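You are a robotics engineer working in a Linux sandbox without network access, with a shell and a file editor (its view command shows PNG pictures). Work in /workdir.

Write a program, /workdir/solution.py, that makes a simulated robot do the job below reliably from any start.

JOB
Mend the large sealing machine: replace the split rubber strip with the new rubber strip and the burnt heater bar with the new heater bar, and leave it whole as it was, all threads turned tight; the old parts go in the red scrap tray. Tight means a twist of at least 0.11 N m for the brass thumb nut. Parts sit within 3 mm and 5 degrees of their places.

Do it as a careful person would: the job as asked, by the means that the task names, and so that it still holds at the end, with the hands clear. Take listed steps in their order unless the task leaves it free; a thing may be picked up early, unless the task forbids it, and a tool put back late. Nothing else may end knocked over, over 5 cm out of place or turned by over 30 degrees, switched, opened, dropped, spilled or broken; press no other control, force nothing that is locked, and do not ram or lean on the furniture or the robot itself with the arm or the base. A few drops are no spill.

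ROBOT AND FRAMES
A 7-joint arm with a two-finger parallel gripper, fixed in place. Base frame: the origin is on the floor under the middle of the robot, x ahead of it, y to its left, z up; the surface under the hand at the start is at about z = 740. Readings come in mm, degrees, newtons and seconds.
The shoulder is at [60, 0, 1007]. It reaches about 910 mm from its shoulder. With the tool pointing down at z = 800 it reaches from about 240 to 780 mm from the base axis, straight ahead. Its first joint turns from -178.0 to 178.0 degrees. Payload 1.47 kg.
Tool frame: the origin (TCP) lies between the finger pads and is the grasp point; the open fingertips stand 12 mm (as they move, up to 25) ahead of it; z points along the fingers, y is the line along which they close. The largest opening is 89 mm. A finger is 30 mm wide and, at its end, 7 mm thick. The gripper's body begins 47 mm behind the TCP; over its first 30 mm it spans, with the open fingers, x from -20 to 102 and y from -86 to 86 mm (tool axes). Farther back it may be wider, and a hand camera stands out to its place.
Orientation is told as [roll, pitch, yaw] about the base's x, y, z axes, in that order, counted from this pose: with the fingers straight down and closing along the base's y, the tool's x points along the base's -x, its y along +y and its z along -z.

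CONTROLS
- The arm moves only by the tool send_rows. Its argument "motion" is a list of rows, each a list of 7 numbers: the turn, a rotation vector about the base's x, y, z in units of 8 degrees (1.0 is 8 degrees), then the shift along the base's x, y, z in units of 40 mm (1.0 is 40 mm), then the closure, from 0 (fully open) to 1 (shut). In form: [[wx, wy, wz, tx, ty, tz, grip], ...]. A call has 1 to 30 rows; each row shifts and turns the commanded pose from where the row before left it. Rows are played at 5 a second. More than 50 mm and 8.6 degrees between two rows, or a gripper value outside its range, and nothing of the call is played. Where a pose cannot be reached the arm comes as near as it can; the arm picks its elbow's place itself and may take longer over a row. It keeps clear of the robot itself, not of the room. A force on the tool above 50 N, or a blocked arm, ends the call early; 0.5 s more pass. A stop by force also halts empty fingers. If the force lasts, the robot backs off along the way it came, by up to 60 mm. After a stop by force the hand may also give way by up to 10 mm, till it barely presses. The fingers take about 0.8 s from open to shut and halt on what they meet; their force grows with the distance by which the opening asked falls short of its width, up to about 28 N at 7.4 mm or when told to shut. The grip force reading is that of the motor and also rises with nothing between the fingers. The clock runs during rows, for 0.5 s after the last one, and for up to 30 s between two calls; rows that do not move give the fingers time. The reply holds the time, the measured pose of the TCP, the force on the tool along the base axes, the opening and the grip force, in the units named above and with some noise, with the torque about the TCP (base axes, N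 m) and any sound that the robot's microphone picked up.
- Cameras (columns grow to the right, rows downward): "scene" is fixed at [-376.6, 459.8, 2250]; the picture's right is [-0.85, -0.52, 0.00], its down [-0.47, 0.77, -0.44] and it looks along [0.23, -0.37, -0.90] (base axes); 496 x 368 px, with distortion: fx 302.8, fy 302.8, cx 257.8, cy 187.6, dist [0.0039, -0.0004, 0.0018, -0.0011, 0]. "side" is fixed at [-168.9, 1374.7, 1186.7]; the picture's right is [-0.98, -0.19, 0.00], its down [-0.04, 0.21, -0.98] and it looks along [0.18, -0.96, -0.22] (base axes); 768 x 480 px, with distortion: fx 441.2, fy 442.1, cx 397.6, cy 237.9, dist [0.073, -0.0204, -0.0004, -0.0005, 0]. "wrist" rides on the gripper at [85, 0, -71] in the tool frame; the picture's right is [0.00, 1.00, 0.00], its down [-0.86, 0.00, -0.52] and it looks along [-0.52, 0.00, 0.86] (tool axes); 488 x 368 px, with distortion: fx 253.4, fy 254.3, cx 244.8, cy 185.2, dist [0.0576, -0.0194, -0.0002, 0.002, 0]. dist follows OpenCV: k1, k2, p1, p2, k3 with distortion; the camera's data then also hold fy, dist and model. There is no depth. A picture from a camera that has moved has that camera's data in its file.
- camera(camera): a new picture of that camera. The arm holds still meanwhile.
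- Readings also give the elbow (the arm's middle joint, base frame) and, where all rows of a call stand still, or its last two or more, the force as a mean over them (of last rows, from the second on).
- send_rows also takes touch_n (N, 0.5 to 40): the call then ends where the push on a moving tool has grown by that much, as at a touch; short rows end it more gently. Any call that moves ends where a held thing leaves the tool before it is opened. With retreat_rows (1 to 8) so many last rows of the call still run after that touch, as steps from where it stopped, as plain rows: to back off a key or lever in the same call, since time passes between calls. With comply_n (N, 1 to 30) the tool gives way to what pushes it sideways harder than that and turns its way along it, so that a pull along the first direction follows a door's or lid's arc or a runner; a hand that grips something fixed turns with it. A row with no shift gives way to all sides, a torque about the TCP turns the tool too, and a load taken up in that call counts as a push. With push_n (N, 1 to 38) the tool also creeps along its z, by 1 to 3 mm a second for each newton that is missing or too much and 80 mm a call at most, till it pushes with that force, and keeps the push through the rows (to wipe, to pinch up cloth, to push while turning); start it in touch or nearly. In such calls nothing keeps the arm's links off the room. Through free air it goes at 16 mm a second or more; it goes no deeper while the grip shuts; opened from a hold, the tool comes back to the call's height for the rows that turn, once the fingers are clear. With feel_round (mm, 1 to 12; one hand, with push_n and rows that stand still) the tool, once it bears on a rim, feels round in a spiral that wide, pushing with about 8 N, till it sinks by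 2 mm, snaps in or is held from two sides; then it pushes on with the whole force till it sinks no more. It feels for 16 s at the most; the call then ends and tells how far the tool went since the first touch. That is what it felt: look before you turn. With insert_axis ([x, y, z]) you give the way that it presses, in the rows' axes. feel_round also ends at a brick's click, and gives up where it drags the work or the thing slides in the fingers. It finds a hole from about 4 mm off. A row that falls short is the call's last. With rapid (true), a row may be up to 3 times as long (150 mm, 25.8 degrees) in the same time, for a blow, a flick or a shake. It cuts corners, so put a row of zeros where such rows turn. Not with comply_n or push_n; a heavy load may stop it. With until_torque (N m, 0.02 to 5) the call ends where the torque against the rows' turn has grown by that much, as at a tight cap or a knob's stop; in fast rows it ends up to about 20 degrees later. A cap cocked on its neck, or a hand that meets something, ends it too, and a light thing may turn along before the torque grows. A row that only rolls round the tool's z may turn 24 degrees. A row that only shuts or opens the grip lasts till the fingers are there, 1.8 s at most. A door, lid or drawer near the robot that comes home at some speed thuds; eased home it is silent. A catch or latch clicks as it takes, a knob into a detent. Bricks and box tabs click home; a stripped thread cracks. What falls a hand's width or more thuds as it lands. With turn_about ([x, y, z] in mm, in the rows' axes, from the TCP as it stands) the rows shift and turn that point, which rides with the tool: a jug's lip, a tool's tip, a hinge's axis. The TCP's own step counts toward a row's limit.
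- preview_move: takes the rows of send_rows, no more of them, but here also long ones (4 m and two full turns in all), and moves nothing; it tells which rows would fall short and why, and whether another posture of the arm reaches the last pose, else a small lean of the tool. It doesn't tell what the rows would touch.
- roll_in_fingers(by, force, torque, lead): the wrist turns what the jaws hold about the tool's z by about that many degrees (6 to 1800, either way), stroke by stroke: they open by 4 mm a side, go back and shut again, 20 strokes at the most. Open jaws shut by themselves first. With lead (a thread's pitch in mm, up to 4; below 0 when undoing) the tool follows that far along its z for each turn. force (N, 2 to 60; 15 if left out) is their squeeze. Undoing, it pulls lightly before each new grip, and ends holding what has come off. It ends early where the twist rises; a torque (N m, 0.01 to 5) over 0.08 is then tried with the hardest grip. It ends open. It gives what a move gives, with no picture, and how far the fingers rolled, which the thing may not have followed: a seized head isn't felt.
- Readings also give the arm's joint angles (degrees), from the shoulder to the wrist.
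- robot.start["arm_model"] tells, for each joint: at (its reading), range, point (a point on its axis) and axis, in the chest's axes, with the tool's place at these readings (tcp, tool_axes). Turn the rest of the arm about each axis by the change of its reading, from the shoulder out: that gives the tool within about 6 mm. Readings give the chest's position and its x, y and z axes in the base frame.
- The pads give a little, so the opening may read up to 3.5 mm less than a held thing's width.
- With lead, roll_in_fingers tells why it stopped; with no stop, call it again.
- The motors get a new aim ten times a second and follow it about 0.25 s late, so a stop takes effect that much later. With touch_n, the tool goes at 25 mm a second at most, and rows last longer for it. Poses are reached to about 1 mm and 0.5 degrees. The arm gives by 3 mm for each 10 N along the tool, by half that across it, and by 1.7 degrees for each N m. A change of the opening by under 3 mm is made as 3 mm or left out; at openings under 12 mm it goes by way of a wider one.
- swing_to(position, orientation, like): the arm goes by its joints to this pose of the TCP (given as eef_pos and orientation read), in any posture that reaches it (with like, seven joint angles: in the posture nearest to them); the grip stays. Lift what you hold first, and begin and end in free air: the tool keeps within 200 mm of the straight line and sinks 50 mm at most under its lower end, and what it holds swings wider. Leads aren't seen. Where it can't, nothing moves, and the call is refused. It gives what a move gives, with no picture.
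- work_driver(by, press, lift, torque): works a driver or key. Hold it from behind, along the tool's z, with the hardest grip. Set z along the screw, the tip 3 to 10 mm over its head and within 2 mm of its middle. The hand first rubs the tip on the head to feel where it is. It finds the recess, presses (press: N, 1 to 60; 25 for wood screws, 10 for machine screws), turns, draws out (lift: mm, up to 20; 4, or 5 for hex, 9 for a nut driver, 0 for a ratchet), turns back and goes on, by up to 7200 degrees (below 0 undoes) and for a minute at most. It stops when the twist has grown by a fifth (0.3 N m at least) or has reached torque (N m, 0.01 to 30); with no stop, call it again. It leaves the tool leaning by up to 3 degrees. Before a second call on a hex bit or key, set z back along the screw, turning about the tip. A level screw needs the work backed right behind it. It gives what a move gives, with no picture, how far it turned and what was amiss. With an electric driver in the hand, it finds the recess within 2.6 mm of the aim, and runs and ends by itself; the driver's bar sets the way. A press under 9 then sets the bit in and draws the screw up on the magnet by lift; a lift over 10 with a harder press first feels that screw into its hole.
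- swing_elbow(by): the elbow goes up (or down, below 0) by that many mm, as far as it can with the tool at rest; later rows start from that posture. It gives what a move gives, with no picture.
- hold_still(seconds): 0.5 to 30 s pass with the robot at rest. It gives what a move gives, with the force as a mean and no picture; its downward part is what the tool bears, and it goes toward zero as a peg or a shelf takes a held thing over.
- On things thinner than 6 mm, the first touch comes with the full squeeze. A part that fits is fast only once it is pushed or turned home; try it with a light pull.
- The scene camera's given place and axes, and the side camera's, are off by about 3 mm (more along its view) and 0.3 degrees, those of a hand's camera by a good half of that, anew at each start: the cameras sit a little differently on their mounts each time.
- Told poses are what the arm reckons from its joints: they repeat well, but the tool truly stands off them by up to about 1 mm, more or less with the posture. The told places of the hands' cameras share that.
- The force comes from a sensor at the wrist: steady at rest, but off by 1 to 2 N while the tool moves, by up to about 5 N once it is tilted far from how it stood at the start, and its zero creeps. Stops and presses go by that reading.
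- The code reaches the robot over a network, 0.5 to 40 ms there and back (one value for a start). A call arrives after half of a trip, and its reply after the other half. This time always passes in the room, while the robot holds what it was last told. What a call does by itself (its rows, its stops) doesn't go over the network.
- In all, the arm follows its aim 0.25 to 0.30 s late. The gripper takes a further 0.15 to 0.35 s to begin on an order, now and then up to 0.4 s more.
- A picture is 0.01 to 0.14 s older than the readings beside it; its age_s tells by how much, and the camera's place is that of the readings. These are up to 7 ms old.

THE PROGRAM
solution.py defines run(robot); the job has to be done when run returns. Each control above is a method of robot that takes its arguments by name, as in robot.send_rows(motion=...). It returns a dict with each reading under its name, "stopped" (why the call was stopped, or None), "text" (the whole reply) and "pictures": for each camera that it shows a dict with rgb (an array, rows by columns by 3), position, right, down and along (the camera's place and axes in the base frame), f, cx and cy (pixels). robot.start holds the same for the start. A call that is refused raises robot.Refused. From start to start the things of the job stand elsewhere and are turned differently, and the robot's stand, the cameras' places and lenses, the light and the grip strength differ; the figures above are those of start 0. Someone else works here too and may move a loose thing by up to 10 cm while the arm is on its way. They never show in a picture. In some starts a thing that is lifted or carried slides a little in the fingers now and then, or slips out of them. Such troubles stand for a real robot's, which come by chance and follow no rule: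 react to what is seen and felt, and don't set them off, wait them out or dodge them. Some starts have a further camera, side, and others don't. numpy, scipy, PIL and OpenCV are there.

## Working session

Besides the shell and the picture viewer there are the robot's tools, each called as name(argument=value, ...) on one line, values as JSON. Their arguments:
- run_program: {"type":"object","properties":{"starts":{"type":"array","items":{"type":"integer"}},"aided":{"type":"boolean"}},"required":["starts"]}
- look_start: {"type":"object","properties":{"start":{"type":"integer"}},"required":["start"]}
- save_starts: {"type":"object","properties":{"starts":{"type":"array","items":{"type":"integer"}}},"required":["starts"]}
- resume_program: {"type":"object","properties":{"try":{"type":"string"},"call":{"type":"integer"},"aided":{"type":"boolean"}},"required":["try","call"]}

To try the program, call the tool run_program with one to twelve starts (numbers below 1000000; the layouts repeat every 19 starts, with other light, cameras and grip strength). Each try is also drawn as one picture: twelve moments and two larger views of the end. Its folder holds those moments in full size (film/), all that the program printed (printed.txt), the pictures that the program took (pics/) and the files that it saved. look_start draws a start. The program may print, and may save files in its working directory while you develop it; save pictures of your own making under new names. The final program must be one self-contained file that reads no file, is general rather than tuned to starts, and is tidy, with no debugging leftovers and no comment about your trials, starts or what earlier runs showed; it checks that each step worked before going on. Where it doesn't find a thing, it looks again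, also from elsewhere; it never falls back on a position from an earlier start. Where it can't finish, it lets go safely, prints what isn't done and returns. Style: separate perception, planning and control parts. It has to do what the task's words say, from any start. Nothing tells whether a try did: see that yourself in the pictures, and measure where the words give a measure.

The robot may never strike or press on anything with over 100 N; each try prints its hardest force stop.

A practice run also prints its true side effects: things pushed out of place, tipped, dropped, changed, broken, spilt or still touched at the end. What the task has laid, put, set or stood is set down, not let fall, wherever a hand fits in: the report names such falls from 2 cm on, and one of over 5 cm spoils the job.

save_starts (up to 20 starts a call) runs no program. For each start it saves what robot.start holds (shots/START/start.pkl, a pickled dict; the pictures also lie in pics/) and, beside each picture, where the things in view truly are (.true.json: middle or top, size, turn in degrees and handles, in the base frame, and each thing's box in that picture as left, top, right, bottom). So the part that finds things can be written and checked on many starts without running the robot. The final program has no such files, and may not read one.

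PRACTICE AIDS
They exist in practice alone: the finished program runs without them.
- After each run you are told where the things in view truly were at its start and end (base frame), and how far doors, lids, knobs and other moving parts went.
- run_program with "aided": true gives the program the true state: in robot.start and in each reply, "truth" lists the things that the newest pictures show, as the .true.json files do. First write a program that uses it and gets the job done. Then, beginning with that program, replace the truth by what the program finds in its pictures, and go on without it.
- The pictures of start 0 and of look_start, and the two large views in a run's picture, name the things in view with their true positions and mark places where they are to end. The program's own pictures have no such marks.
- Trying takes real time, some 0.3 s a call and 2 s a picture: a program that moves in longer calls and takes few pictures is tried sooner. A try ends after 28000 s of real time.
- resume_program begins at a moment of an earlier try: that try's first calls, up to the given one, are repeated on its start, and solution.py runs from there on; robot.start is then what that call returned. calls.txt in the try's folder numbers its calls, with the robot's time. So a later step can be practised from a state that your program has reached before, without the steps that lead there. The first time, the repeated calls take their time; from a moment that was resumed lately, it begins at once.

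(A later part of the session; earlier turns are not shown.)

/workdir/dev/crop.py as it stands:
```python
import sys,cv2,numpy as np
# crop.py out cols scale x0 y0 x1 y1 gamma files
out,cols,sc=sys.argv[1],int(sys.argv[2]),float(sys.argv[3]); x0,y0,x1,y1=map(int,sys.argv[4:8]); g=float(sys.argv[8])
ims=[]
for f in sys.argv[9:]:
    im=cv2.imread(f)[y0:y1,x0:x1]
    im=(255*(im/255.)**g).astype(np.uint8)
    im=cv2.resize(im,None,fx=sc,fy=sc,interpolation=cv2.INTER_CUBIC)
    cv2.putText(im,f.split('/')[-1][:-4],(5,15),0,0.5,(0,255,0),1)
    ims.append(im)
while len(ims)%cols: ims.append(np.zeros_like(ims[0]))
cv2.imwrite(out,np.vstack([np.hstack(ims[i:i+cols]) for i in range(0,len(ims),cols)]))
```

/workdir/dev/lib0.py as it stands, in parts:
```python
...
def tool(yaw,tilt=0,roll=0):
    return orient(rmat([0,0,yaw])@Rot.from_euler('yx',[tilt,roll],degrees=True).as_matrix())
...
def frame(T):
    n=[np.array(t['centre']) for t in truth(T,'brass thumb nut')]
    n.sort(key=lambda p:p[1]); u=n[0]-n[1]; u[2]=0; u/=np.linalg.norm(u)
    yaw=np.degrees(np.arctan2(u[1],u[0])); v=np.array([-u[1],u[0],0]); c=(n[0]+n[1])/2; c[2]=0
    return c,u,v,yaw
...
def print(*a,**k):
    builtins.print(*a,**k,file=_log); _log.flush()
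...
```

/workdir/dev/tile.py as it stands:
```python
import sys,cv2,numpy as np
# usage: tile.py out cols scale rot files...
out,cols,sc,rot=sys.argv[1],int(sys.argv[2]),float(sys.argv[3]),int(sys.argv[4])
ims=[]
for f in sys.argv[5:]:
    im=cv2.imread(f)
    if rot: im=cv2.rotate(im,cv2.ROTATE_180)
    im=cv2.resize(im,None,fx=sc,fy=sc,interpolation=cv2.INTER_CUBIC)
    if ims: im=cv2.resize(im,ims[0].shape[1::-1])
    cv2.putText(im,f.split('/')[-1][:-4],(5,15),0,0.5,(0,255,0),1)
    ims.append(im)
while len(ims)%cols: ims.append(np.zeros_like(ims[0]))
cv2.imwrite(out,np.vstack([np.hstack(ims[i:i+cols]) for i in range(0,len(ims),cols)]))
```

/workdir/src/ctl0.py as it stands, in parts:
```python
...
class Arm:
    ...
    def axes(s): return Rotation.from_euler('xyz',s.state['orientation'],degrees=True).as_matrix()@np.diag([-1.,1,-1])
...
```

```bash
cd /workdir; grep -H MOVED runs/016*/log.txt | cut -c1-200; for k in 19 20 21 22 23 24 25 26 27 28; do echo -n "$k: "; grep -v MOVED runs/016_start$k/log.txt | sed 's/stopped.*//; s/None//' | awk '{printf "%s%s%s%s t%s; ", $4,$5,$6,$7,$(NF-2)} END{print $NF}' | tr -d '[]' | cut -c1-220; done; python dev/tile.py dev/a.png 6 0.6 0 runs/016_start21/d/*.png
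```

```text
runs/016_start19/log.txt:MOVED new rubber strip [721.0, 182.0, 747.0] -84.0 [697.0, 246.0, 747.0] -84.0 74.9 [730.7  92.2 804.8]
runs/016_start19/log.txt:MOVED new rubber strip [697.0, 246.0, 747.0] -84.0 [693.0, 254.0, 747.0] -84.0 81.4 [724.3 151.8 879.5]
19: -52.1.22.0 t0; -52.2.22.0 t0; -53.1.23.0 t0; -52.1.23.0 t0; -52.1.23.0 t0; -53.1.23.0 t0; -52.1.22.0 t0; -30.1.23.0 t0; -30.1.23.0 t0; -31.0.23.1 t1; -30.1.24.0 t0; -30.1.23.1 t1; -30.1.23.0 t0; -31.1.23.0 t0; 27.8
20: -52.0.22.0 t0; -52.-0.22.0 t0; -52.0.23.1 t1; -52.-0.22.0 t0; -52.-0.22.0 t0; -52.-0.22.0 t0; -52.-0.22.0 t0; 27.9
21: -51.0.23.0 t0; -52.0.24.1 t1; -51.-0.23.1 t1; -52.-0.23.1 t1; -51.0.24.1 t1; -51.0.24.0 t0; -52.0.23.0 t0; -29.-0.24.90 t90; -29.-0.24.90 t90; -29.-0.24.90 t90; -30.-0.24.90 t90; -29.0.24.90 t90; -29.-0.24.90 t90; -29.-0
22: -52.0.23.0 t0; -53.0.23.0 t0; -53.1.23.0 t0; -53.0.23.0 t0; -53.-0.22.0 t0; -53.-0.23.0 t0; -53.-0.22.0 t0; 28.0
23: -52.0.22.0 t0; -52.-0.23.0 t0; -52.0.23.0 t0; -52.-0.23.0 t0; -52.0.22.0 t0; -52.-1.23.0 t0; -52.-1.22.0 t0; -30.-0.23.0 t0; -30.-0.23.0 t0; -31.-1.23.0 t0; -30.0.23.0 t0; -30.-0.23.0 t0; -31.-1.23.0 t0; -30.-0.23.0 t0; 
24: -52.-0.22.0 t0; -52.-1.23.0 t0; -52.-0.22.0 t0; -52.-1.22.0 t0; -52.-0.22.0 t0; -52.-1.22.0 t0; -52.-1.22.0 t0; -29.-1.23.1 t1; -29.-1.22.1 t1; -30.-1.23.1 t1; -30.-0.23.1 t1; -29.-1.23.0 t0; -30.-1.22.1 t1; -29.-0.23.1 
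25: -52.0.23.0 t0; -52.0.22.0 t0; -52.1.23.0 t0; -51.0.23.0 t0; -52.-0.23.0 t0; -52.0.23.0 t0; -52.-0.23.0 t0; -29.0.24.0 t0; -30.1.24.0 t0; -30.1.24.0 t0; -30.0.23.0 t0; -30.1.23.0 t0; -30.1.23.0 t0; -30.1.24.0 t0; 28.0
26: -52.-0.22.0 t0; -51.0.23.1 t1; -52.-1.23.1 t1; -51.-0.23.0 t0; -52.0.23.1 t1; -51.-0.23.0 t0; -52.-0.23.0 t0; 27.4
27: -52.-0.22.0 t0; -52.-0.23.0 t0; -52.-0.23.1 t1; -52.0.23.0 t0; -52.0.22.0 t0; -52.0.22.0 t0; -52.1.22.0 t0; -30.-1.23.0 t0; -31.-0.23.0 t0; -31.0.23.1 t1; -31.-1.23.1 t1; -31.-0.23.0 t0; -30.-1.22.0 t0; -30.-0.23.0 t0; 2
28: -51.-0.22.0 t0; -51.-0.23.0 t0; -52.-0.23.0 t0; -51.-1.23.0 t0; -51.-1.23.0 t0; -52.-1.23.0 t0; -51.-1.23.0 t0; -29.1.23.0 t0; -29.0.23.0 t0; -29.0.23.1 t1; -28.-0.22.0 t0; -29.-0.23.1 t1; -29.-0.22.0 t0; -29.-0.23.0 t0;
```

View /workdir/dev/a.png

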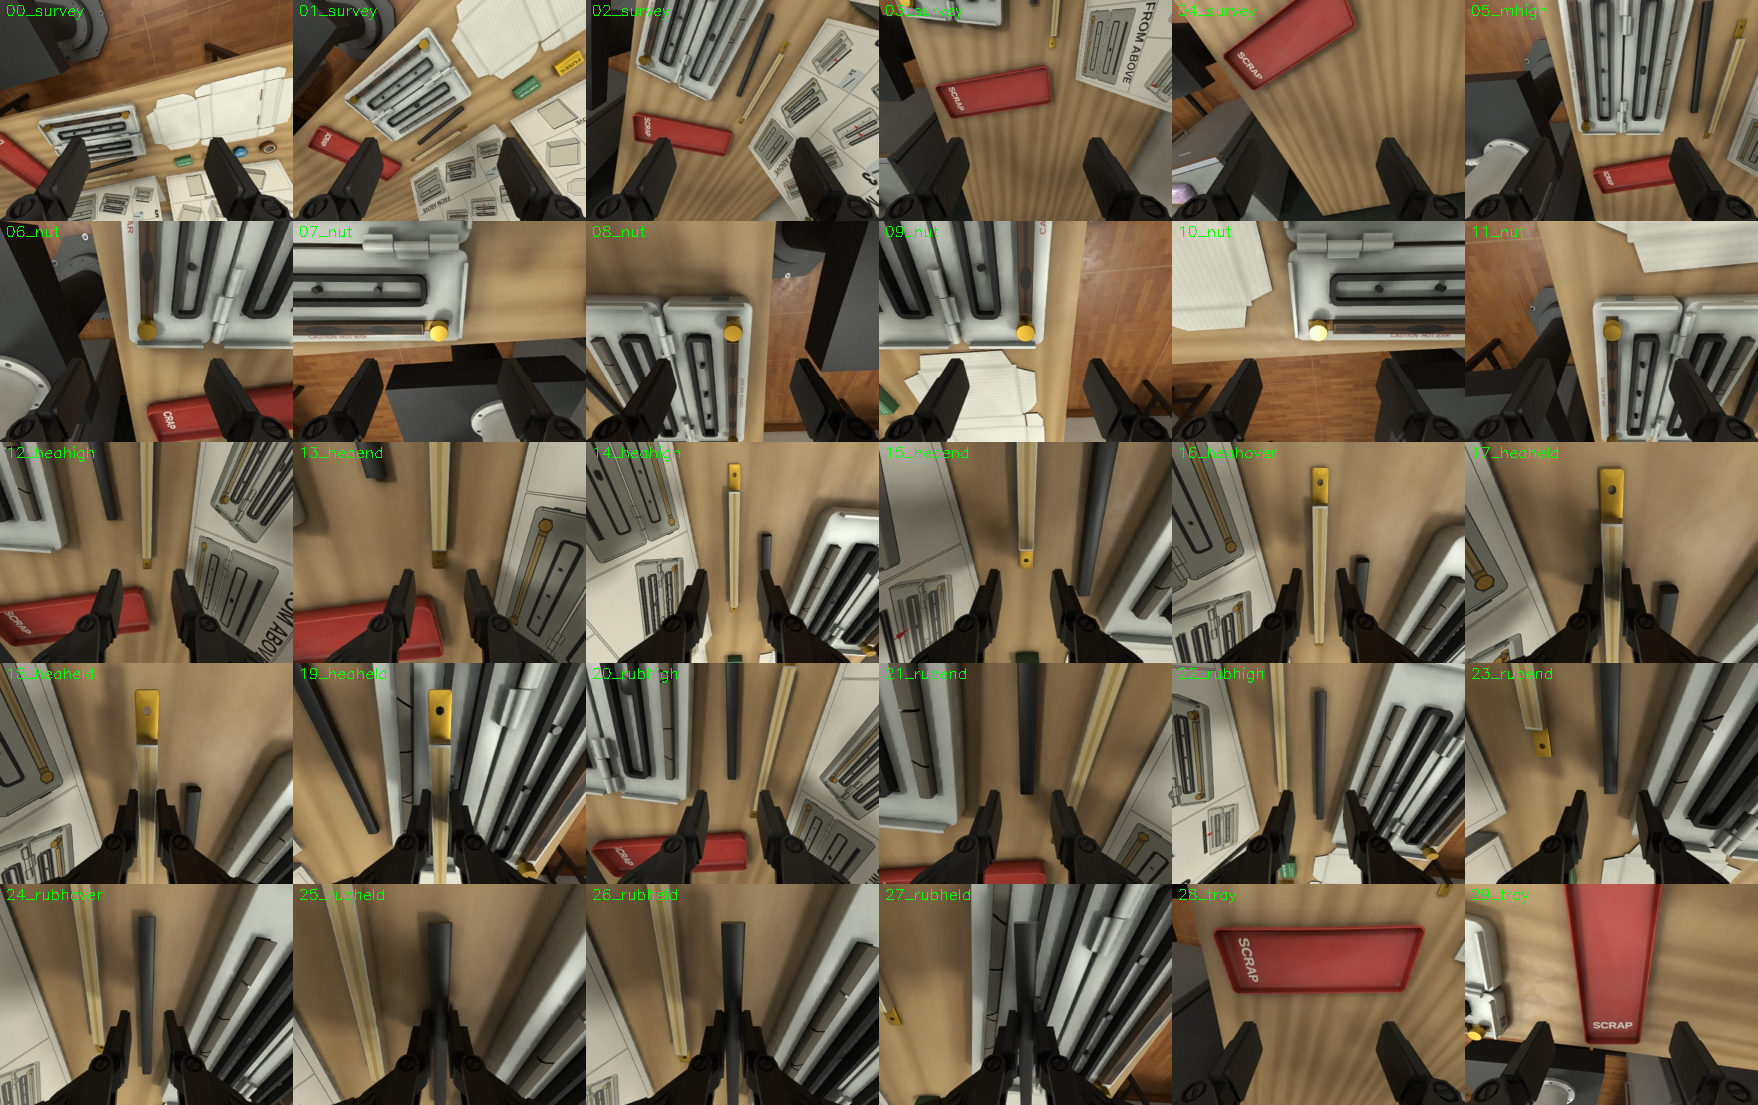

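```bash
cd /workdir; cat > src/a_head.py <<'E'
"""Mends the large sealing machine: a new rubber strip, a new heater bar, the old ones scrapped.

All lengths are in mm and all angles in degrees, in the base frame unless told otherwise.
"""
from dataclasses import dataclass, replace

import cv2
import numpy as np
from scipy.spatial.transform import Rotation

# ---------------------------------------------------------------- geometry

UP = np.array([0.0, 0.0, 1.0])
STILL = np.zeros(3)
SHOULDER = np.array([60.0, 0.0, 0.0])
TABLE = 740.0
FULL_OPENING = 88.8
FINGER_HALF_WIDTH = 15.0


def unit(yaw):
    return np.array([np.cos(np.radians(yaw)), np.sin(np.radians(yaw)), 0.0])


def at(point, z):
    return np.array([point[0], point[1], z], float)


def heading(vector):
    return np.degrees(np.arctan2(vector[1], vector[0]))


def azimuth(point):
    return heading(point - SHOULDER)


def span(a, b):
    """Horizontal distance."""
    return np.hypot(a[0] - b[0], a[1] - b[1])


def wrap(angle, period=360.0):
    return (angle + period / 2) % period - period / 2


def turn(vector):
    return Rotation.from_rotvec(vector, degrees=True).as_matrix()


def tool_axes(yaw, lean=STILL):
    return turn(lean) @ turn(UP * yaw) @ np.diag([-1.0, 1.0, -1.0])


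def tip_length(opening):
    """How far the fingertips stand ahead of the TCP."""
    return np.interp(opening, [0, 12, 20, 30, 40, 60, 88.8], [24.2, 24.9, 25.2, 24.8, 24.1, 21.0, 12.2])
E
cat > dev/ds.py <<'E'
import json,glob,cv2,numpy as np
from scipy.spatial.transform import Rotation
def load(run):
    L=json.load(open(run+'/data.json'))
    for e in L:
        p={k:(np.array(v) if isinstance(v,list) else v) for k,v in e['cam'].items()}
        p['rgb']=cv2.imread(run+'/'+e['file'])[:,:,::-1].copy(); e['pic']=p
        e['R']=Rotation.from_euler('xyz',e['o'],degrees=True).as_matrix()@np.diag([-1.,1,-1]); e['pos']=np.array(e['pos'])
    return L
runs=sorted(r[:-10] for r in glob.glob('/workdir/runs/*/data.json'))
def proj(p,P):
    A=np.array([p['right'],p['down'],p['along']]); X=(np.atleast_2d(P)-p['position'])@A.T
    K=np.array([[p['f'],0,p['cx']],[0,p['fy'],p['cy']],[0,0,1]])
    return cv2.projectPoints(X,np.zeros(3),np.zeros(3),K,p['dist'])[0][:,0]
def U(y): return np.array([np.cos(np.radians(y)),np.sin(np.radians(y)),0])
E
cat > dev/col.py <<'E'
from ds import *
S={}
for r in runs:
    L=load(r)
    for e in L:
        if e['tag'] not in('survey','mhigh','heahigh','rubhigh','nut'): continue
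        T=L[5]['truth']; im=e['pic']['rgb'].astype(float)+4
        def P(n,u,v,z,k=0):
            t=T[n][k]; c=np.array(t['centre'])+U(t['yaw'])*u+U(t['yaw']+90)*v; c[2]=z; return c
        pts=dict(wood=[P('red scrap tray',90,v,740) for v in(-100,0,100)]+[P('large vacuum sealer',u,-70,740) for u in(-100,0,100)]+[P('new heater bar',u,25,740) for u in(-100,0,100)],deck=[P('large vacuum sealer',u,v,766) for u in(-130,130) for v in(17,100)],tray=[P('red scrap tray',0,v,744) for v in(-60,0,60)],
          tab=[P('new heater bar',u,0,743) for u in(-114,114,128,-128)],nut=[P('brass thumb nut',0,0,783,k) for k in(0,1)],cream=[P('new heater bar',u,v,753) for u in(-50,50) for v in (-3,0,3)],strip=[P('new rubber strip',u,0,751) for u in(-50,0,50)],
          ostrip=[P('split rubber strip',u,0,773) for u in(-90,-20,30)],obar=[P('burnt heater bar',u,3,774) for u in(-95,-30,30)],ring=[P('foam ring',u,12.5,774) for u in(-50,50)])
        o={}
        for k,v in pts.items():
            q=proj(e['pic'],np.array(v)); q=q[(q[:,0]>5)&(q[:,0]<480)&(q[:,1]>5)&(q[:,1]<200)].round().astype(int)
            if len(q): c=np.log(im[q[:,1],q[:,0]]); o[k]=np.c_[c.mean(1),c[:,0]-c[:,1],c[:,1]-c[:,2]]
        if 'wood' in o and len(o['wood'])>2:
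            w=np.median(o['wood'],0); S.setdefault('woodabs',[]).append(w[None])
            for k in o: S.setdefault(k,[]).append(o[k]-w)
np.set_printoptions(precision=2,suppress=True)
for k,v in S.items():
    v=np.vstack(v); print(k.ljust(8),len(v),*[np.percentile(v[:,i],[3,25,50,75,97]) for i in range(3)])
E
cd dev; python col.py; cd ..; python dev/crop.py dev/a.png 8 3 204 150 284 250 0.6 $(ls runs/016_start2[1-8]/d/*rubend.png | head -16);  python dev/crop.py dev/b.png 8 3 204 20 284 120 0.6 $(ls runs/016_start2[13458]/d/2[57]*rubheld.png | head -8) ; python -c "
import cv2,numpy as np
cv2.imwrite('dev/a.png',np.vstack([cv2.imread('dev/a.png'),cv2.imread('dev/b.png')]))"
```

```text
woodabs  52 [4.69 4.82 4.91 5.   5.12] [0.08 0.13 0.16 0.18 0.2 ] [0.22 0.28 0.33 0.36 0.38]
wood     193 [-0.21 -0.05  0.    0.04  0.16] [-0.03 -0.01  0.    0.01  0.05] [-0.07 -0.01  0.    0.01  0.04]
deck     47 [-0.08  0.36  0.43  0.48  0.55] [-0.23 -0.21 -0.2  -0.18 -0.05] [-0.33 -0.32 -0.29 -0.28 -0.1 ]
nut      31 [-0.61 -0.45 -0.29 -0.07  0.13] [-0.07  0.04  0.06  0.09  0.59] [-0.25  0.67  0.73  0.78  0.82]
obar     76 [-0.94 -0.66 -0.56 -0.45  0.02] [-0.14 -0.03 -0.    0.02  0.06] [-0.27 -0.21 -0.18 -0.14 -0.03]
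ring     51 [-1.   -0.87 -0.77 -0.53  0.07] [-0.25 -0.21 -0.2  -0.18  0.15] [-0.35 -0.34 -0.32 -0.3  -0.25]
tab      69 [-0.71 -0.46 -0.35 -0.22  0.11] [-0.01  0.05  0.07  0.08  0.1 ] [0.04 0.65 0.72 0.77 0.85]
cream    136 [-0.09  0.09  0.19  0.28  0.37] [-0.1  -0.08 -0.07 -0.05 -0.03] [-0.13 -0.04 -0.    0.05  0.1 ]
strip    65 [-1.27 -1.07 -0.93 -0.75 -0.16] [-0.22 -0.19 -0.17 -0.14  0.08] [-0.36 -0.33 -0.29 -0.27 -0.09]
ostrip   69 [-0.66 -0.35 -0.21 -0.14 -0.05] [-0.16 -0.15 -0.14 -0.12 -0.09] [-0.27 -0.25 -0.23 -0.21 -0.15]
tray     48 [-0.33 -0.25 -0.19 -0.14 -0.09] [0.52 0.58 0.62 0.66 0.73] [-0.26 -0.25 -0.23 -0.22 -0.16]
```

View /workdir/dev/a.png

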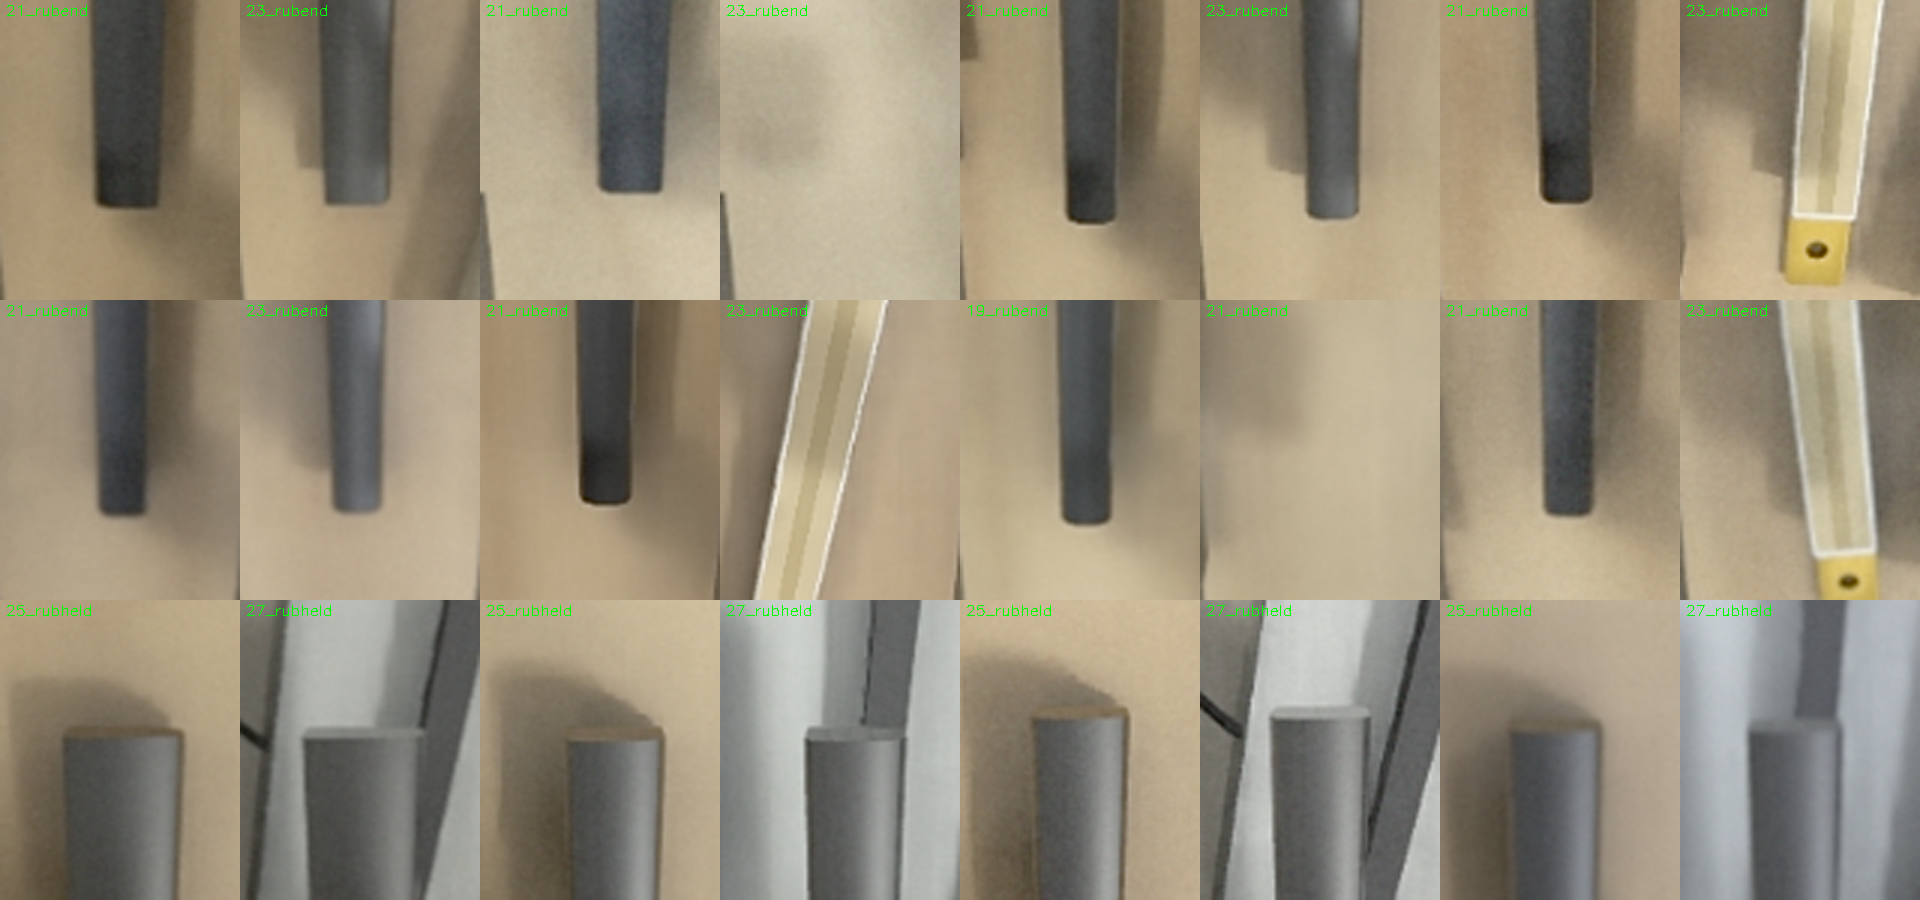

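```bash
cd /workdir; grep -l "tool(" runs/*/solution.py; grep -n "tool(" runs/004_start2/solution.py; python - <<'E'
import pickle,cv2,numpy as np,sys
sys.path.insert(0,'dev')
from ds import *
o=[]
for r,c,y in (('004_start2',[534,214,745.5],-84),('004_start6',[666,177,747],-94)):
  for n in ('new rripa','new rripb'):
    p=pickle.load(open(f'runs/{r}/{n}.pkl','rb'))['pictures']['wrist']
    for s in(1,-1):
        E=np.array(c)+U(y)*105*s; q=proj(p,E)[0]; d=E-p['position']
        if 30<q[0]<450 and 30<q[1]<330 and d@p['along']>0:
            print(r,n,s,q.round(),np.linalg.norm(d).round(),np.degrees(np.arccos(-d[2]/np.linalg.norm(d))).round())
            im=p['rgb'][int(q[1])-30:int(q[1])+30,int(q[0])-30:int(q[0])+30,::-1]
            o.append(cv2.resize((255*(im/255.)**.6).astype(np.uint8),None,fx=5,fy=5,interpolation=cv2.INTER_CUBIC))
cv2.imwrite('dev/a.png',np.hstack(o))
E
```

```text
runs/004_start2/solution.py
runs/004_start6/solution.py
runs/007_start6/solution.py
runs/014_start2/solution.py
14:        a.go([*(e+u*30)[:2],860],tool(y))
15:        a.go([*(e+u*45)[:2],z+8],tool(y,-30)); a.pic(nm[:5]+nm[-3:]+'a')
16:        a.go([*(e+u*60)[:2],z],tool(y,-10)); a.pic(nm[:5]+nm[-3:]+'b')
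17:        a.go([*(e+u*30)[:2],860],tool(y))
004_start2 new rripa 1 [245. 261.] 281.0 78.0
004_start2 new rripa -1 [243. 120.] 88.0 47.0
004_start2 new rripb 1 [246. 329.] 261.0 70.0
004_start2 new rripb -1 [246.  97.] 95.0 22.0
004_start6 new rripa 1 [245. 263.] 280.0 78.0
004_start6 new rripa -1 [247. 124.] 87.0 48.0
004_start6 new rripb 1 [245. 330.] 261.0 71.0
004_start6 new rripb -1 [241.  98.] 94.0 23.0
```

View /workdir/dev/a.png

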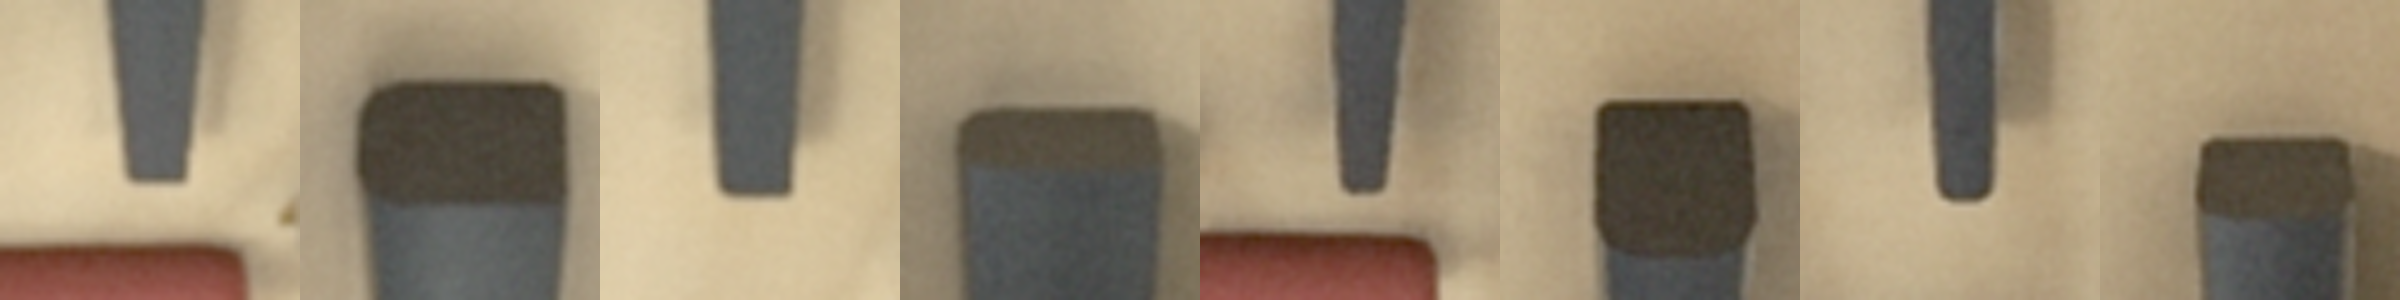

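```bash
cd /workdir; cat > src/b_things.py <<'E'


@dataclass(frozen=True)
class Pose:
    """A thing's frame: u along its length, v across it, w up when it stands as it should."""

    origin: np.ndarray
    axes: np.ndarray

    @staticmethod
    def flat(origin, yaw, roll=0.0):
        return Pose(np.array(origin, float), turn(UP * yaw) @ turn([roll, 0.0, 0.0]))

    @property
    def yaw(self):
        return heading(self.axes[:, 0])

    def point(self, u, v=0.0, w=0.0):
        return self.origin + self.axes @ np.array([u, v, w])

    def place(self, points):
        return points @ self.axes.T + self.origin

    def local(self, points):
        return (points - self.origin) @ self.axes

    def moved(self, change):
        """Shifted by change[:3] and turned by change[3:], both in its own axes."""
        return Pose(self.point(*change[:3]), self.axes @ turn(change[3:]))

    def within(self, frame):
        return Pose(frame.local(self.origin), frame.axes.T @ self.axes)

    def carried(self, frame):
        return Pose(frame.place(self.origin), frame.axes @ self.axes)


# ---------------------------------------------------------------- the things

# The machine's frame lies on its underside, midway between the studs; v points to the lid.
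DECK = 26.0
RING_V = (42.0, 118.0)
RING_SIZE = (220.0, 30.0, 8.0)
GROOVE_V, GROOVE_FLOOR = 160.0, 20.0
RECESS_SIZE, RECESS_FLOOR = (267.0, 15.0), 21.0
STUD_U, STUD_TOP = 122.0, 36.0
MACHINE_BOX = (-153.0, 153.0, -23.0, 183.0)

# The loose parts' frames lie at their middles, the tray's on its underside.
STRIP_SIZE = (210.0, 11.0, 14.0)
CROWN_RADIUS, FOOT_RADIUS = 3.3, 1.2
BAR_SIZE = (266.0, 14.0, 13.0)
BAR_BODY, TAB_WIDTH, TAB_HEIGHT, HOLE_RADIUS = 210.0, 13.0, 3.0, 2.35
NUT_RADIUS, NUT_HEIGHT, NUT_PITCH = 10.5, 19.0, 0.7
TRAY_SIZE, TRAY_FLOOR = (310.0, 110.0, 22.0), 4.0


@dataclass(frozen=True)
class Outline:
    """A convex solid whose silhouette shows as a fall of one tone from inside to outside."""

    corners: np.ndarray
    tone: str
    sign: float = 1.0
    where: object = None


@dataclass(frozen=True)
class Shape:
    """How a thing is known: by its outlines, and from afar by patches of colour at one height."""

    outlines: tuple
    patches: tuple = ()
    height: float = 0.0
    symmetry: float = 180.0


def block(u, v, w):
    return np.array([[a, b, c] for a in u for b in v for c in w], float)


def cylinder(u, v, radius, heights, count=24):
    return np.array([[u, v, w] + radius * unit(a)
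                     for a in np.arange(count) * 360.0 / count for w in heights])


def both_ends(colour, u0, u1, v0, v1):
    return (colour, u0, u1, v0, v1), (colour, -u1, -u0, v0, v1)


def both_sides(colour, u0, u1, v0, v1):
    return (colour, u0, u1, v0, v1), (colour, u0, u1, -v1, -v0)


def machine_shape(nuts=(), bare=()):
    """The machine with nuts on some ends (+1, -1) and the recess in plain view at others."""
    length, width, height = RING_SIZE
    outlines = [Outline(block((-length / 2, length / 2), (v - width / 2, v + width / 2), (DECK, DECK + height)),
                        "light", -1, lambda p, v=v: (abs(p[:, 0]) < 95) | (abs(p[:, 1] - v) < 7))
                for v in RING_V]
    seat = RECESS_FLOOR + TAB_HEIGHT
    for end in nuts:
        outlines.append(Outline(cylinder(end * STUD_U, 0, NUT_RADIUS, (seat, seat + NUT_HEIGHT)), "yellow", 1,
                                lambda p: (p[:, 2] > seat + 3) & (abs(p[:, 1]) > 3)))
    for end in bare:
        length, width = RECESS_SIZE
        outlines.append(Outline(block((-length / 2, length / 2), (-width / 2, width / 2), (DECK,)), "blue", -1,
                                lambda p, end=end: p[:, 0] * end > 114))
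    patches = (("dark", -100, 100, 27, 57), ("dark", -100, 100, 103, 133), ("white", -60, 60, 62, 74),
               ("white", -100, 100, 139, 150), *both_ends("white", 118, 143, 25, 65),
               *both_ends("white", 118, 143, 100, 175), *both_ends("not white", 112, 132, -6, 6))
    return Shape(tuple(outlines), patches, DECK + 4, 360.0)


def strip_shape(colour):
    length, width, height = STRIP_SIZE
    profile = [(side * (width / 2 - r + r * np.cos(a)), top * (height / 2 - r + r * np.sin(a)))
               for top, r in ((1, CROWN_RADIUS), (-1, FOOT_RADIUS)) for side in (1, -1)
               for a in np.linspace(0, np.pi / 2, 5)]
    corners = np.array([[u, v, w] for u in (-length / 2, length / 2) for v, w in profile])
    patches = (*both_ends(colour, 0, 60, -3, 3), *both_ends(colour, 60, 102, -3, 3),
               *both_sides("not " + colour, -95, 95, 13, 19), *both_ends("not " + colour, 112, 126, -4, 4),
               *both_ends("not brass", 110, 130, -4, 4))
    if colour == "dark":
        return Shape((Outline(corners, "light", -1),), patches)
    return Shape((Outline(corners, "warm", -1),), patches)


def bar_shape(colour):
    length, width, height = BAR_SIZE
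    floor, half = -height / 2, BAR_BODY / 2
    outlines = [Outline(block((-half, half), (-width / 2, width / 2), (floor, -floor)),
                        "blue" if colour == "not dark" else "light", 1 if colour == "not dark" else -1,
                        lambda p: p[:, 2] > 0)]
    for end in (1, -1):
        outlines.append(Outline(block((end * half, end * length / 2), (-TAB_WIDTH / 2, TAB_WIDTH / 2),
                                      (floor, floor + TAB_HEIGHT)), "yellow", 1, lambda p: abs(p[:, 0]) > half + 6))
    patches = (*both_ends("brass", 112, 131, -4, 4), *both_ends(colour, 0, 98, -4, 4),
               *both_ends("not brass", 0, 95, -4, 4), *both_ends("not brass", 140, 150, -4, 4),
               ("not brass", 110, 134, 13, 19), ("not brass", -134, -110, -19, -13))
    return Shape(tuple(outlines), patches)


def tray_shape():
    length, width, height = TRAY_SIZE
    outline = Outline(block((-length / 2, length / 2), (-width / 2, width / 2), (height,)), "red", 1,
                      lambda p: (abs(p[:, 0]) < length / 2 - 18) | (abs(p[:, 1]) < width / 2 - 18))
    patches = (*both_ends("red", 0, 110, -50, 50), *both_ends("red", 110, 150, -45, 45),
               *both_sides("not red", -140, 140, 62, 72), *both_ends("not red", 162, 172, -45, 45))
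    return Shape((outline,), patches, height / 2)


def nut_shape():
    outline = Outline(cylinder(0, 0, NUT_RADIUS, (-NUT_HEIGHT / 2, NUT_HEIGHT / 2)), "yellow")
    patches = (("brass", -6, 6, -6, 6), *both_ends("not brass", 19, 25, -10, 10),
               *both_sides("not brass", -10, 10, 19, 25))
    return Shape((outline,), patches, 0.0, 3.0)


NEW_STRIP, OLD_STRIP = strip_shape("dark"), strip_shape("grey")
NEW_BAR, OLD_BAR = bar_shape("not dark"), bar_shape("dark")
TRAY, NUT = tray_shape(), nut_shape()
E
cat > src/c_perception.py <<'E'


# ---------------------------------------------------------------- perception

WOOD_CHROMA = (0.16, 0.33)
MOUNT_DOUBT = np.array([2.0, 2.0, 2.5, 0.2, 0.2, 0.2])
MAP_CELL = 2.0


def ramp(x, low, high):
    return np.clip((x - low) / (high - low), 0.0, 1.0)


def sample(image, pixels):
    """Bilinear reading of an image at a two-dimensional array of pixel positions."""
    return cv2.remap(image, pixels.astype(np.float32), None, cv2.INTER_LINEAR, borderMode=cv2.BORDER_REPLICATE)


class View:
    """A wrist picture in tones relative to the table's wood, with its camera and the fingers masked.

    mount is the correction of the camera's told pose; all views share it.
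    """

    def __init__(self, picture, tool, opening, mount):
        self.picture, self.tool, self.mount = picture, tool, mount
        self.told = Pose(np.array(picture["position"], float),
                         np.column_stack([picture[k] for k in ("right", "down", "along")]))
        self.rgb = picture["rgb"].astype(np.float32)
        self.clear = np.zeros(self.rgb.shape[:2], np.uint8)
        self.clear[2:-2, 2:-2] = 1
        tip = tip_length(opening)
        for side in (1, -1):
            inner = opening / 2 - 0.5
            pad = block((-16, 16), (side * inner, side * (inner + 8.5)), (tip + 0.5, tip - 30))
            link = block((-19, 19), (side * (inner + 3), side * (inner + 24)), (tip - 42, tip - 60))
            self.hide(tool.place(np.vstack([pad, link])))
        self.hide(tool.place(block((-20, 20), (-90, 90), (tip - 62, tip - 70))))
        self.tones = self.measure_tones()

    @property
    def camera(self):
        return self.told.moved(self.mount)

    def project(self, points, camera=None):
        """Pixel positions; points far off the optical axis land outside the picture."""
        p = (camera or self.camera).local(points)
        x, y = (np.clip(p[..., i] / np.maximum(p[..., 2], 1.0), -1.5, 1.5) for i in (0, 1))
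        k1, k2, p1, p2, k3 = self.picture.get("dist", np.zeros(5))
        r2 = x * x + y * y
        radial = 1 + r2 * (k1 + r2 * (k2 + r2 * k3))
        x, y = (x * radial + 2 * p1 * x * y + p2 * (r2 + 2 * x * x),
                y * radial + 2 * p2 * x * y + p1 * (r2 + 2 * y * y))
        f = self.picture["f"]
        return np.stack([x * f + self.picture["cx"], y * self.picture.get("fy", f) + self.picture["cy"]], -1)

    def hide(self, corners):
        """Masks a convex solid that stands in front of the scene."""
        pixels = self.project(corners).round().astype(np.int32)
        hull = cv2.convexHull(pixels)
        cv2.fillConvexPoly(self.clear, hull, 0)
        cv2.polylines(self.clear, [hull], True, 0, 7)

    def shows(self, pixels):
        rows, columns = self.clear.shape
        x, y = np.moveaxis(pixels.round().astype(int), -1, 0)
        return self.clear[np.clip(y, 0, rows - 1), np.clip(x, 0, columns - 1)] > 0

    def measure_tones(self):
        log = np.log(cv2.GaussianBlur(self.rgb, (0, 0), 0.6) + 4)
        light, red, yellow = log.mean(2), log[..., 0] - log[..., 1], log[..., 1] - log[..., 2]
        usable = (self.clear > 0) & (light > np.log(50))
        wood, level = np.array(WOOD_CHROMA), np.median(light[self.clear > 0])
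        for reach in (0.14, 0.1, 0.07, 0.05):
            alike = usable & (np.hypot(red - wood[0], yellow - wood[1]) < reach)
            if alike.mean() > 0.02:
                wood, level = np.array([np.median(red[alike]), np.median(yellow[alike])]), np.median(light[alike])
        light, red, yellow = (np.float32(t) for t in (light - level, red - wood[0], yellow - wood[1]))
        return {"light": light, "red": red, "yellow": yellow, "warm": red + yellow,
                "blue": light - (red + 2 * yellow) / 3}

    def colours(self):
        """How far each pixel belongs to each class of colour, from 0 to 1."""
        light, red, yellow = (self.tones[k] for k in ("light", "red", "yellow"))
        neutral = ramp(-red - yellow, 0.12, 0.28)
        return {"dark": ramp(-light, 0.25, 0.6),
                "white": neutral * ramp(light, -0.2, 0.15),
                "grey": ramp(0.1 - red - yellow, 0.2, 0.35) * ramp(-light, -0.15, 0.05),
                "red": ramp(red, 0.25, 0.45) * ramp(-yellow, -0.1, 0.05),
                "brass": ramp(yellow, 0.18, 0.45) * ramp(-red, -0.28, -0.18)}


def search(shape, views, z, centre, radius, allowed=None):
    """Rough poses of a shape whose frame lies at height z, the likeliest first, from its colour patches."""
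    names = sorted({patch[0].split()[-1] for patch in shape.patches})
    margin = int(max(max(map(abs, patch[1:])) for patch in shape.patches) / MAP_CELL) + 1
    inner = int(radius / MAP_CELL)
    half = inner + int(1.3 * margin) + 1
    steps = np.arange(-half, half + 1) * MAP_CELL
    x, y = np.meshgrid(steps + centre[0], steps + centre[1])
    ground = np.stack([x, y, np.full_like(x, z + shape.height)], -1)
    sums, weights = np.zeros(x.shape + (len(names),), np.float32), np.zeros(x.shape, np.float32)
    for view in views:
        pixels = view.project(ground)
        rays = view.camera.origin - ground
        weight = np.float32(view.shows(pixels) * (rays[..., 2] / np.linalg.norm(rays, axis=-1)) ** 6)
        colours = view.colours()
        sums += np.stack([sample(colours[name], pixels) for name in names], -1) * weight[..., None]
        weights += weight
    layers = [np.where(weights > 1e-3, sums[..., i] / (weights + 1e-9), 0.3).astype(np.float32)
              for i in range(len(names))]

    window = np.arange(half - inner, half + inner + 1)
    du, dv = np.meshgrid(steps[window], steps[window])
    found = []
    for yaw in np.arange(0.0, shape.symmetry, 3.0):
        spin = cv2.getRotationMatrix2D((half, half), yaw, 1.0)
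        tables = {name: cv2.integral(cv2.warpAffine(layer, spin, layer.shape), sdepth=cv2.CV_32F)
                  for name, layer in zip(names, layers)}
        score = np.float32(np.hypot(du, dv) <= radius)
        for colour, *bounds in shape.patches:
            u0, u1, v0, v1 = (int(round(b / MAP_CELL)) + extra for b, extra in zip(bounds, (0, 1, 0, 1)))
            left, right, top, bottom = (slice(window[0] + k, window[-1] + k + 1) for k in (u0, u1, v0, v1))
            table = tables[colour.split()[-1]]
            share = (table[bottom, right] - table[top, right] - table[bottom, left] + table[top, left])
            share /= (u1 - u0) * (v1 - v0)
            score *= np.clip(1 - share if colour.startswith("not") else share, 0.02, 1.0)
        for _ in range(4):
            row, column = np.unravel_index(score.argmax(), score.shape)
            origin = at(centre, z) + du[row, column] * unit(yaw) + dv[row, column] * unit(yaw + 90)
            found.append((score[row, column], Pose.flat(origin, yaw)))
            score[max(row - 8, 0):row + 9, max(column - 20, 0):column + 21] = 0

    best = []
    for score, pose in sorted(found, key=lambda item: -item[0]):
        if (score > 0.004 and len(best) < 4 and (allowed is None or allowed(pose))
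                and all(span(pose.origin, other.origin) > 20 for _, other in best)):
            best.append((score, pose))
    return best


@dataclass
class Edges:
    """Points of an outline, in the thing's frame, and where one view shows them."""

    view: View
    points: np.ndarray
    normals: np.ndarray
    targets: np.ndarray
    found: np.ndarray
    across: np.ndarray

    def misses(self, pose, camera=None):
        return ((self.targets - self.view.project(pose.place(self.points), camera)) * self.normals).sum(1)


def silhouette(outline, pose, eye):
    """Points along an outline's silhouette, seen from above, and its anticlockwise direction there."""
    rays = pose.place(outline.corners) - eye
    flat = rays[:, :2] / np.maximum(-rays[:, 2:], 1.0)
    ring = outline.corners[cv2.convexHull(np.float32(flat * 1000), returnPoints=False)[:, 0]]
    points, directions = [], []
    for a, b in zip(ring, np.roll(ring, -1, 0)):
        length = np.linalg.norm(b - a)
        count = int(np.ceil(length / (1.0 if length < 40 else 3.0)))
        points += [a + (b - a) * (i + 0.5) / count for i in range(count)]
        directions += [(b - a) / max(length, 1e-9)] * count
    points, directions = np.array(points), np.array(directions)
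    keep = slice(None) if outline.where is None else outline.where(points)
    return points[keep], directions[keep]


def find_edges(view, outline, pose, reach):
    """Looks for the outline's edge within reach pixels of where the pose puts it."""
    points, directions = silhouette(outline, pose, view.camera.origin)
    pixels = view.project(pose.place(points))
    tangents = view.project(pose.place(points + 0.2 * directions)) - pixels
    tangents /= np.linalg.norm(tangents, axis=1, keepdims=True) + 1e-9
    normals = np.column_stack([-tangents[:, 1], tangents[:, 0]])
    seen = view.shows(pixels + 2 * normals) & view.shows(pixels - 2 * normals)
    if not seen.any():
        return None
    points, directions, pixels, tangents, normals = (a[seen] for a in (points, directions, pixels, tangents, normals))

    def profile(image, centres, offsets):
        spots = centres[:, None] + offsets[None, :, None] * normals[:, None]
        return sum(sample(image, spots + k * tangents[:, None]) for k in (-0.7, 0.0, 0.7)) / 3

    offsets = np.arange(-reach - 1, reach + 1.1, 0.5)
    tone = outline.sign * profile(view.tones[outline.tone], pixels, offsets)
    fall, offsets = tone[:, :-4] - tone[:, 4:], offsets[2:-2]
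    fall *= view.shows(pixels[:, None] + offsets[None, :, None] * normals[:, None])
    best = (fall * np.exp(-0.5 * (offsets / reach) ** 2)).argmax(1)
    found = (fall[np.arange(len(best)), best] > 0.08) & (best > 0) & (best < len(offsets) - 1)
    targets = pixels + offsets[best, None] * normals

    offsets = np.arange(-2.5, 2.6, 0.5)
    colour = profile(view.rgb, targets, offsets)
    step = colour[:, 8] - colour[:, 2]
    slope = np.maximum(((colour[:, 2:] - colour[:, :-2]) * step[:, None]).sum(2), 0.0)
    slope = np.maximum(slope - 0.5 * slope.max(1, keepdims=True), 0.0)
    targets += ((slope * offsets[1:-1]).sum(1) / (slope.sum(1) + 1e-9))[:, None] * normals
    return Edges(view, points, normals, targets, found, abs(directions[:, 0]) < 0.7)


@dataclass
class Fit:
    """A fitted pose, and the shares of the edges along and across the thing that bear it out."""

    pose: Pose
    along: float
    across: float
    error: float
    edges: list

    @property
    def good(self):
        return self.along > 0.5 and self.across > 0.4


def fit(shape, views, guess, doubt, reach=10.0, calibrate=False):
    """Fits a shape's outlines to the views' edges, starting from a guess with the given doubts.

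    With calibrate, the views' shared camera correction is fitted as well.
    """
    mount = views[0].mount
    doubt = np.concatenate([doubt, MOUNT_DOUBT if calibrate else np.zeros(6)])
    free = np.flatnonzero(doubt)
    state = np.concatenate([np.zeros(6), mount])
    edges, misses = [], np.zeros(0)

    def residuals(s):
        pose, cameras = guess.moved(s[:6]), {view: view.told.moved(s[6:]) for view in views}
        return np.concatenate([e.misses(pose, cameras[e.view]) for e in edges])

    for width in np.geomspace(reach, 2.0, 5):
        edges = [find_edges(view, outline, guess.moved(state[:6]), width)
                 for view in views for outline in shape.outlines]
        edges = [e for e in edges if e]
        if not edges:
            return Fit(guess, 0.0, 0.0, np.inf, [])
        found = np.concatenate([e.found for e in edges])
        misses = residuals(state)
        slopes = np.column_stack([(misses - residuals(state + 0.01 * np.eye(12)[i])) / 0.01 for i in free])
        change = np.zeros(len(free))
        for scale in np.geomspace(width, width / 5, 6):
            weights = found / (1 + ((misses - slopes @ change) / scale) ** 2) ** 2
            change = np.linalg.solve(slopes.T @ (slopes * weights[:, None]) + np.diag(doubt[free] ** -2.0),
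                                     slopes.T @ (misses * weights) - state[free] / doubt[free] ** 2)
        state[free] += change
        mount[:] = state[6:]
        misses = misses - slopes @ change
    agrees = found & (abs(misses) < 1.0)
    across = np.concatenate([e.across for e in edges])
    shares = [agrees[part].sum() / max(part.sum(), least) for part, least in ((~across, 10), (across, 6))]
    return Fit(guess.moved(state[:6]), *shares, np.sqrt(np.mean(np.minimum(misses[found], 1.0) ** 2)) if found.any() else np.inf, edges)
E
cat > dev/P.py <<'E'
import sys; sys.path.insert(0,'/workdir/dev')
exec(''.join(open(f'/workdir/src/{n}.py').read() for n in('a_head','b_things','c_perception')))
from ds import load,runs
def mk(e,mount): return View(e['pic'],Pose(e['pos'],e['R']),e['width'],mount)
def draw(v,F=None,sc=2,extra=None):
    im=(255*(v.rgb[:,:,::-1]/255)**.7).astype(np.uint8).copy(); im[v.clear==0]=im[v.clear==0]//2+np.uint8([60,0,0])
    im=cv2.resize(im,None,fx=sc,fy=sc,interpolation=cv2.INTER_CUBIC)
    for f in (F if isinstance(F,list) else [F]):
      if f:
        for e in f.edges:
            if e.view is v:
                q=v.project(f.pose.place(e.points)); m=e.misses(f.pose)
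                for p,ok,d in zip(q,e.found,m): cv2.circle(im,tuple(int(x) for x in((p+.5)*sc-.5).round()),1 if sc>2 else 0,(0,255,0) if ok and abs(d)<.5 else (0,255,255) if ok and abs(d)<1 else (0,0,255),-1)
    return im
def sheet(ims,cols,out='/workdir/dev/a.png'):
    ims=list(ims)
    while len(ims)%cols: ims.append(np.zeros_like(ims[0]))
    cv2.imwrite(out,np.vstack([np.hstack(ims[i:i+cols]) for i in range(0,len(ims),cols)]))
np.set_printoptions(precision=2,suppress=True,linewidth=200)
E
cat > dev/t1.py <<'E'
from P import *
import time
FL=np.array([5,5,0,0,0,3.])
for r in runs:
    L=load(r); mount=np.zeros(6); V=[mk(e,mount) for e in L if e['tag']=='survey']; T=L[5]['truth']; s=r[-2:]; t0=time.time()
    for n,sh,z in (('large vacuum sealer',machine_shape((1,-1)),740),('red scrap tray',TRAY,740),('new rubber strip',NEW_STRIP,747),('new heater bar',NEW_BAR,746.5)):
        C=search(sh,V,z,np.array([480,220,0]),520.)
        c=np.array(T[n][0]['centre'])
        if n[0]=='l': c=c-28*unit(T[n][0]['yaw']+90)
        s+=' |'
        for sc,p in C[:2]:
            F=fit(sh,V,p,FL,4); s+=f' {sc:.2f}/{span(F.pose.origin,c):.0f}({F.along:.1f},{F.across:.1f})'
    print(s,round(time.time()-t0))
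E
cd dev; python t1.py
```

```text
19 | 0.19/2(1.0,1.0) 0.02/50(0.4,0.1) | 0.66/0(0.6,0.6) 0.14/46(0.5,0.2) | 0.65/4(1.0,1.0) 0.18/251(0.8,0.3) | 0.49/3(0.9,0.8) 0.08/236(0.4,0.4) 7
20 | 0.19/2(0.6,0.8) 0.02/55(0.3,0.1) | 0.70/3(0.4,0.4) 0.10/44(0.4,0.2) | 0.80/3(0.7,0.7) 0.20/135(0.2,0.4) | 0.43/3(0.7,0.7) 0.14/235(0.3,0.5) 6
21 | 0.14/0(1.0,1.0) 0.01/51(0.4,0.2) | 0.69/3(0.4,0.5) 0.10/13(0.2,0.5) | 0.84/1(0.8,0.8) 0.17/399(0.3,0.3) | 0.61/1(1.0,0.8) 0.14/436(0.1,0.8) 5
22 | 0.19/0(0.7,0.8) 0.02/52(0.3,0.1) | 0.67/5(0.4,0.3) 0.10/46(0.4,0.2) | 0.78/1(0.7,0.9) 0.18/368(0.6,0.3) | 0.59/0(0.8,0.7) 0.16/472(0.2,0.4) 7
23 | 0.20/0(1.0,1.0) 0.02/53(0.4,0.1) | 0.64/2(0.5,0.8) 0.11/47(0.5,0.4) | 0.63/2(1.0,1.0) 0.14/413(0.4,0.2) | 0.64/1(0.9,0.8) 0.10/155(0.3,0.4) 7
24 | 0.18/4(0.9,0.9) 0.02/55(0.3,0.1) | 0.68/5(0.6,0.4) 0.11/11(0.3,0.4) | 0.67/3(1.0,0.8) 0.16/263(0.6,0.3) | 0.50/4(0.8,0.8) 0.29/170(0.2,0.4) 8
25 | 0.15/3(0.9,0.7) 0.01/54(0.4,0.1) | 0.64/4(0.7,0.4) 0.11/17(0.1,0.4) | 0.80/4(0.9,0.6) 0.18/373(0.4,0.3) | 0.53/3(0.8,0.5) 0.28/148(0.2,0.4) 7
26 | 0.19/4(1.0,1.0) 0.03/56(0.4,0.2) | 0.69/5(0.6,0.5) 0.11/43(0.6,0.1) | 0.83/4(1.0,0.8) 0.14/360(0.5,0.3) | 0.59/3(0.9,0.8) 0.46/146(0.2,0.4) 7
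27 | 0.24/2(1.0,1.0) 0.03/51(0.3,0.1) | 0.65/0(0.7,0.5) 0.10/45(0.6,0.3) | 0.86/2(1.0,0.9) 0.19/279(0.5,0.2) | 0.69/3(1.0,0.8) 0.39/84(0.2,0.3) 7
28 | 0.17/1(1.0,1.0) 0.02/210(0.6,0.1) | 0.64/3(0.5,0.6) 0.10/46(0.5,0.4) | 0.78/2(1.0,1.0) 0.16/126(0.4,0.3) | 0.55/1(0.8,0.8) 0.10/446(0.2,0.5) 7
```

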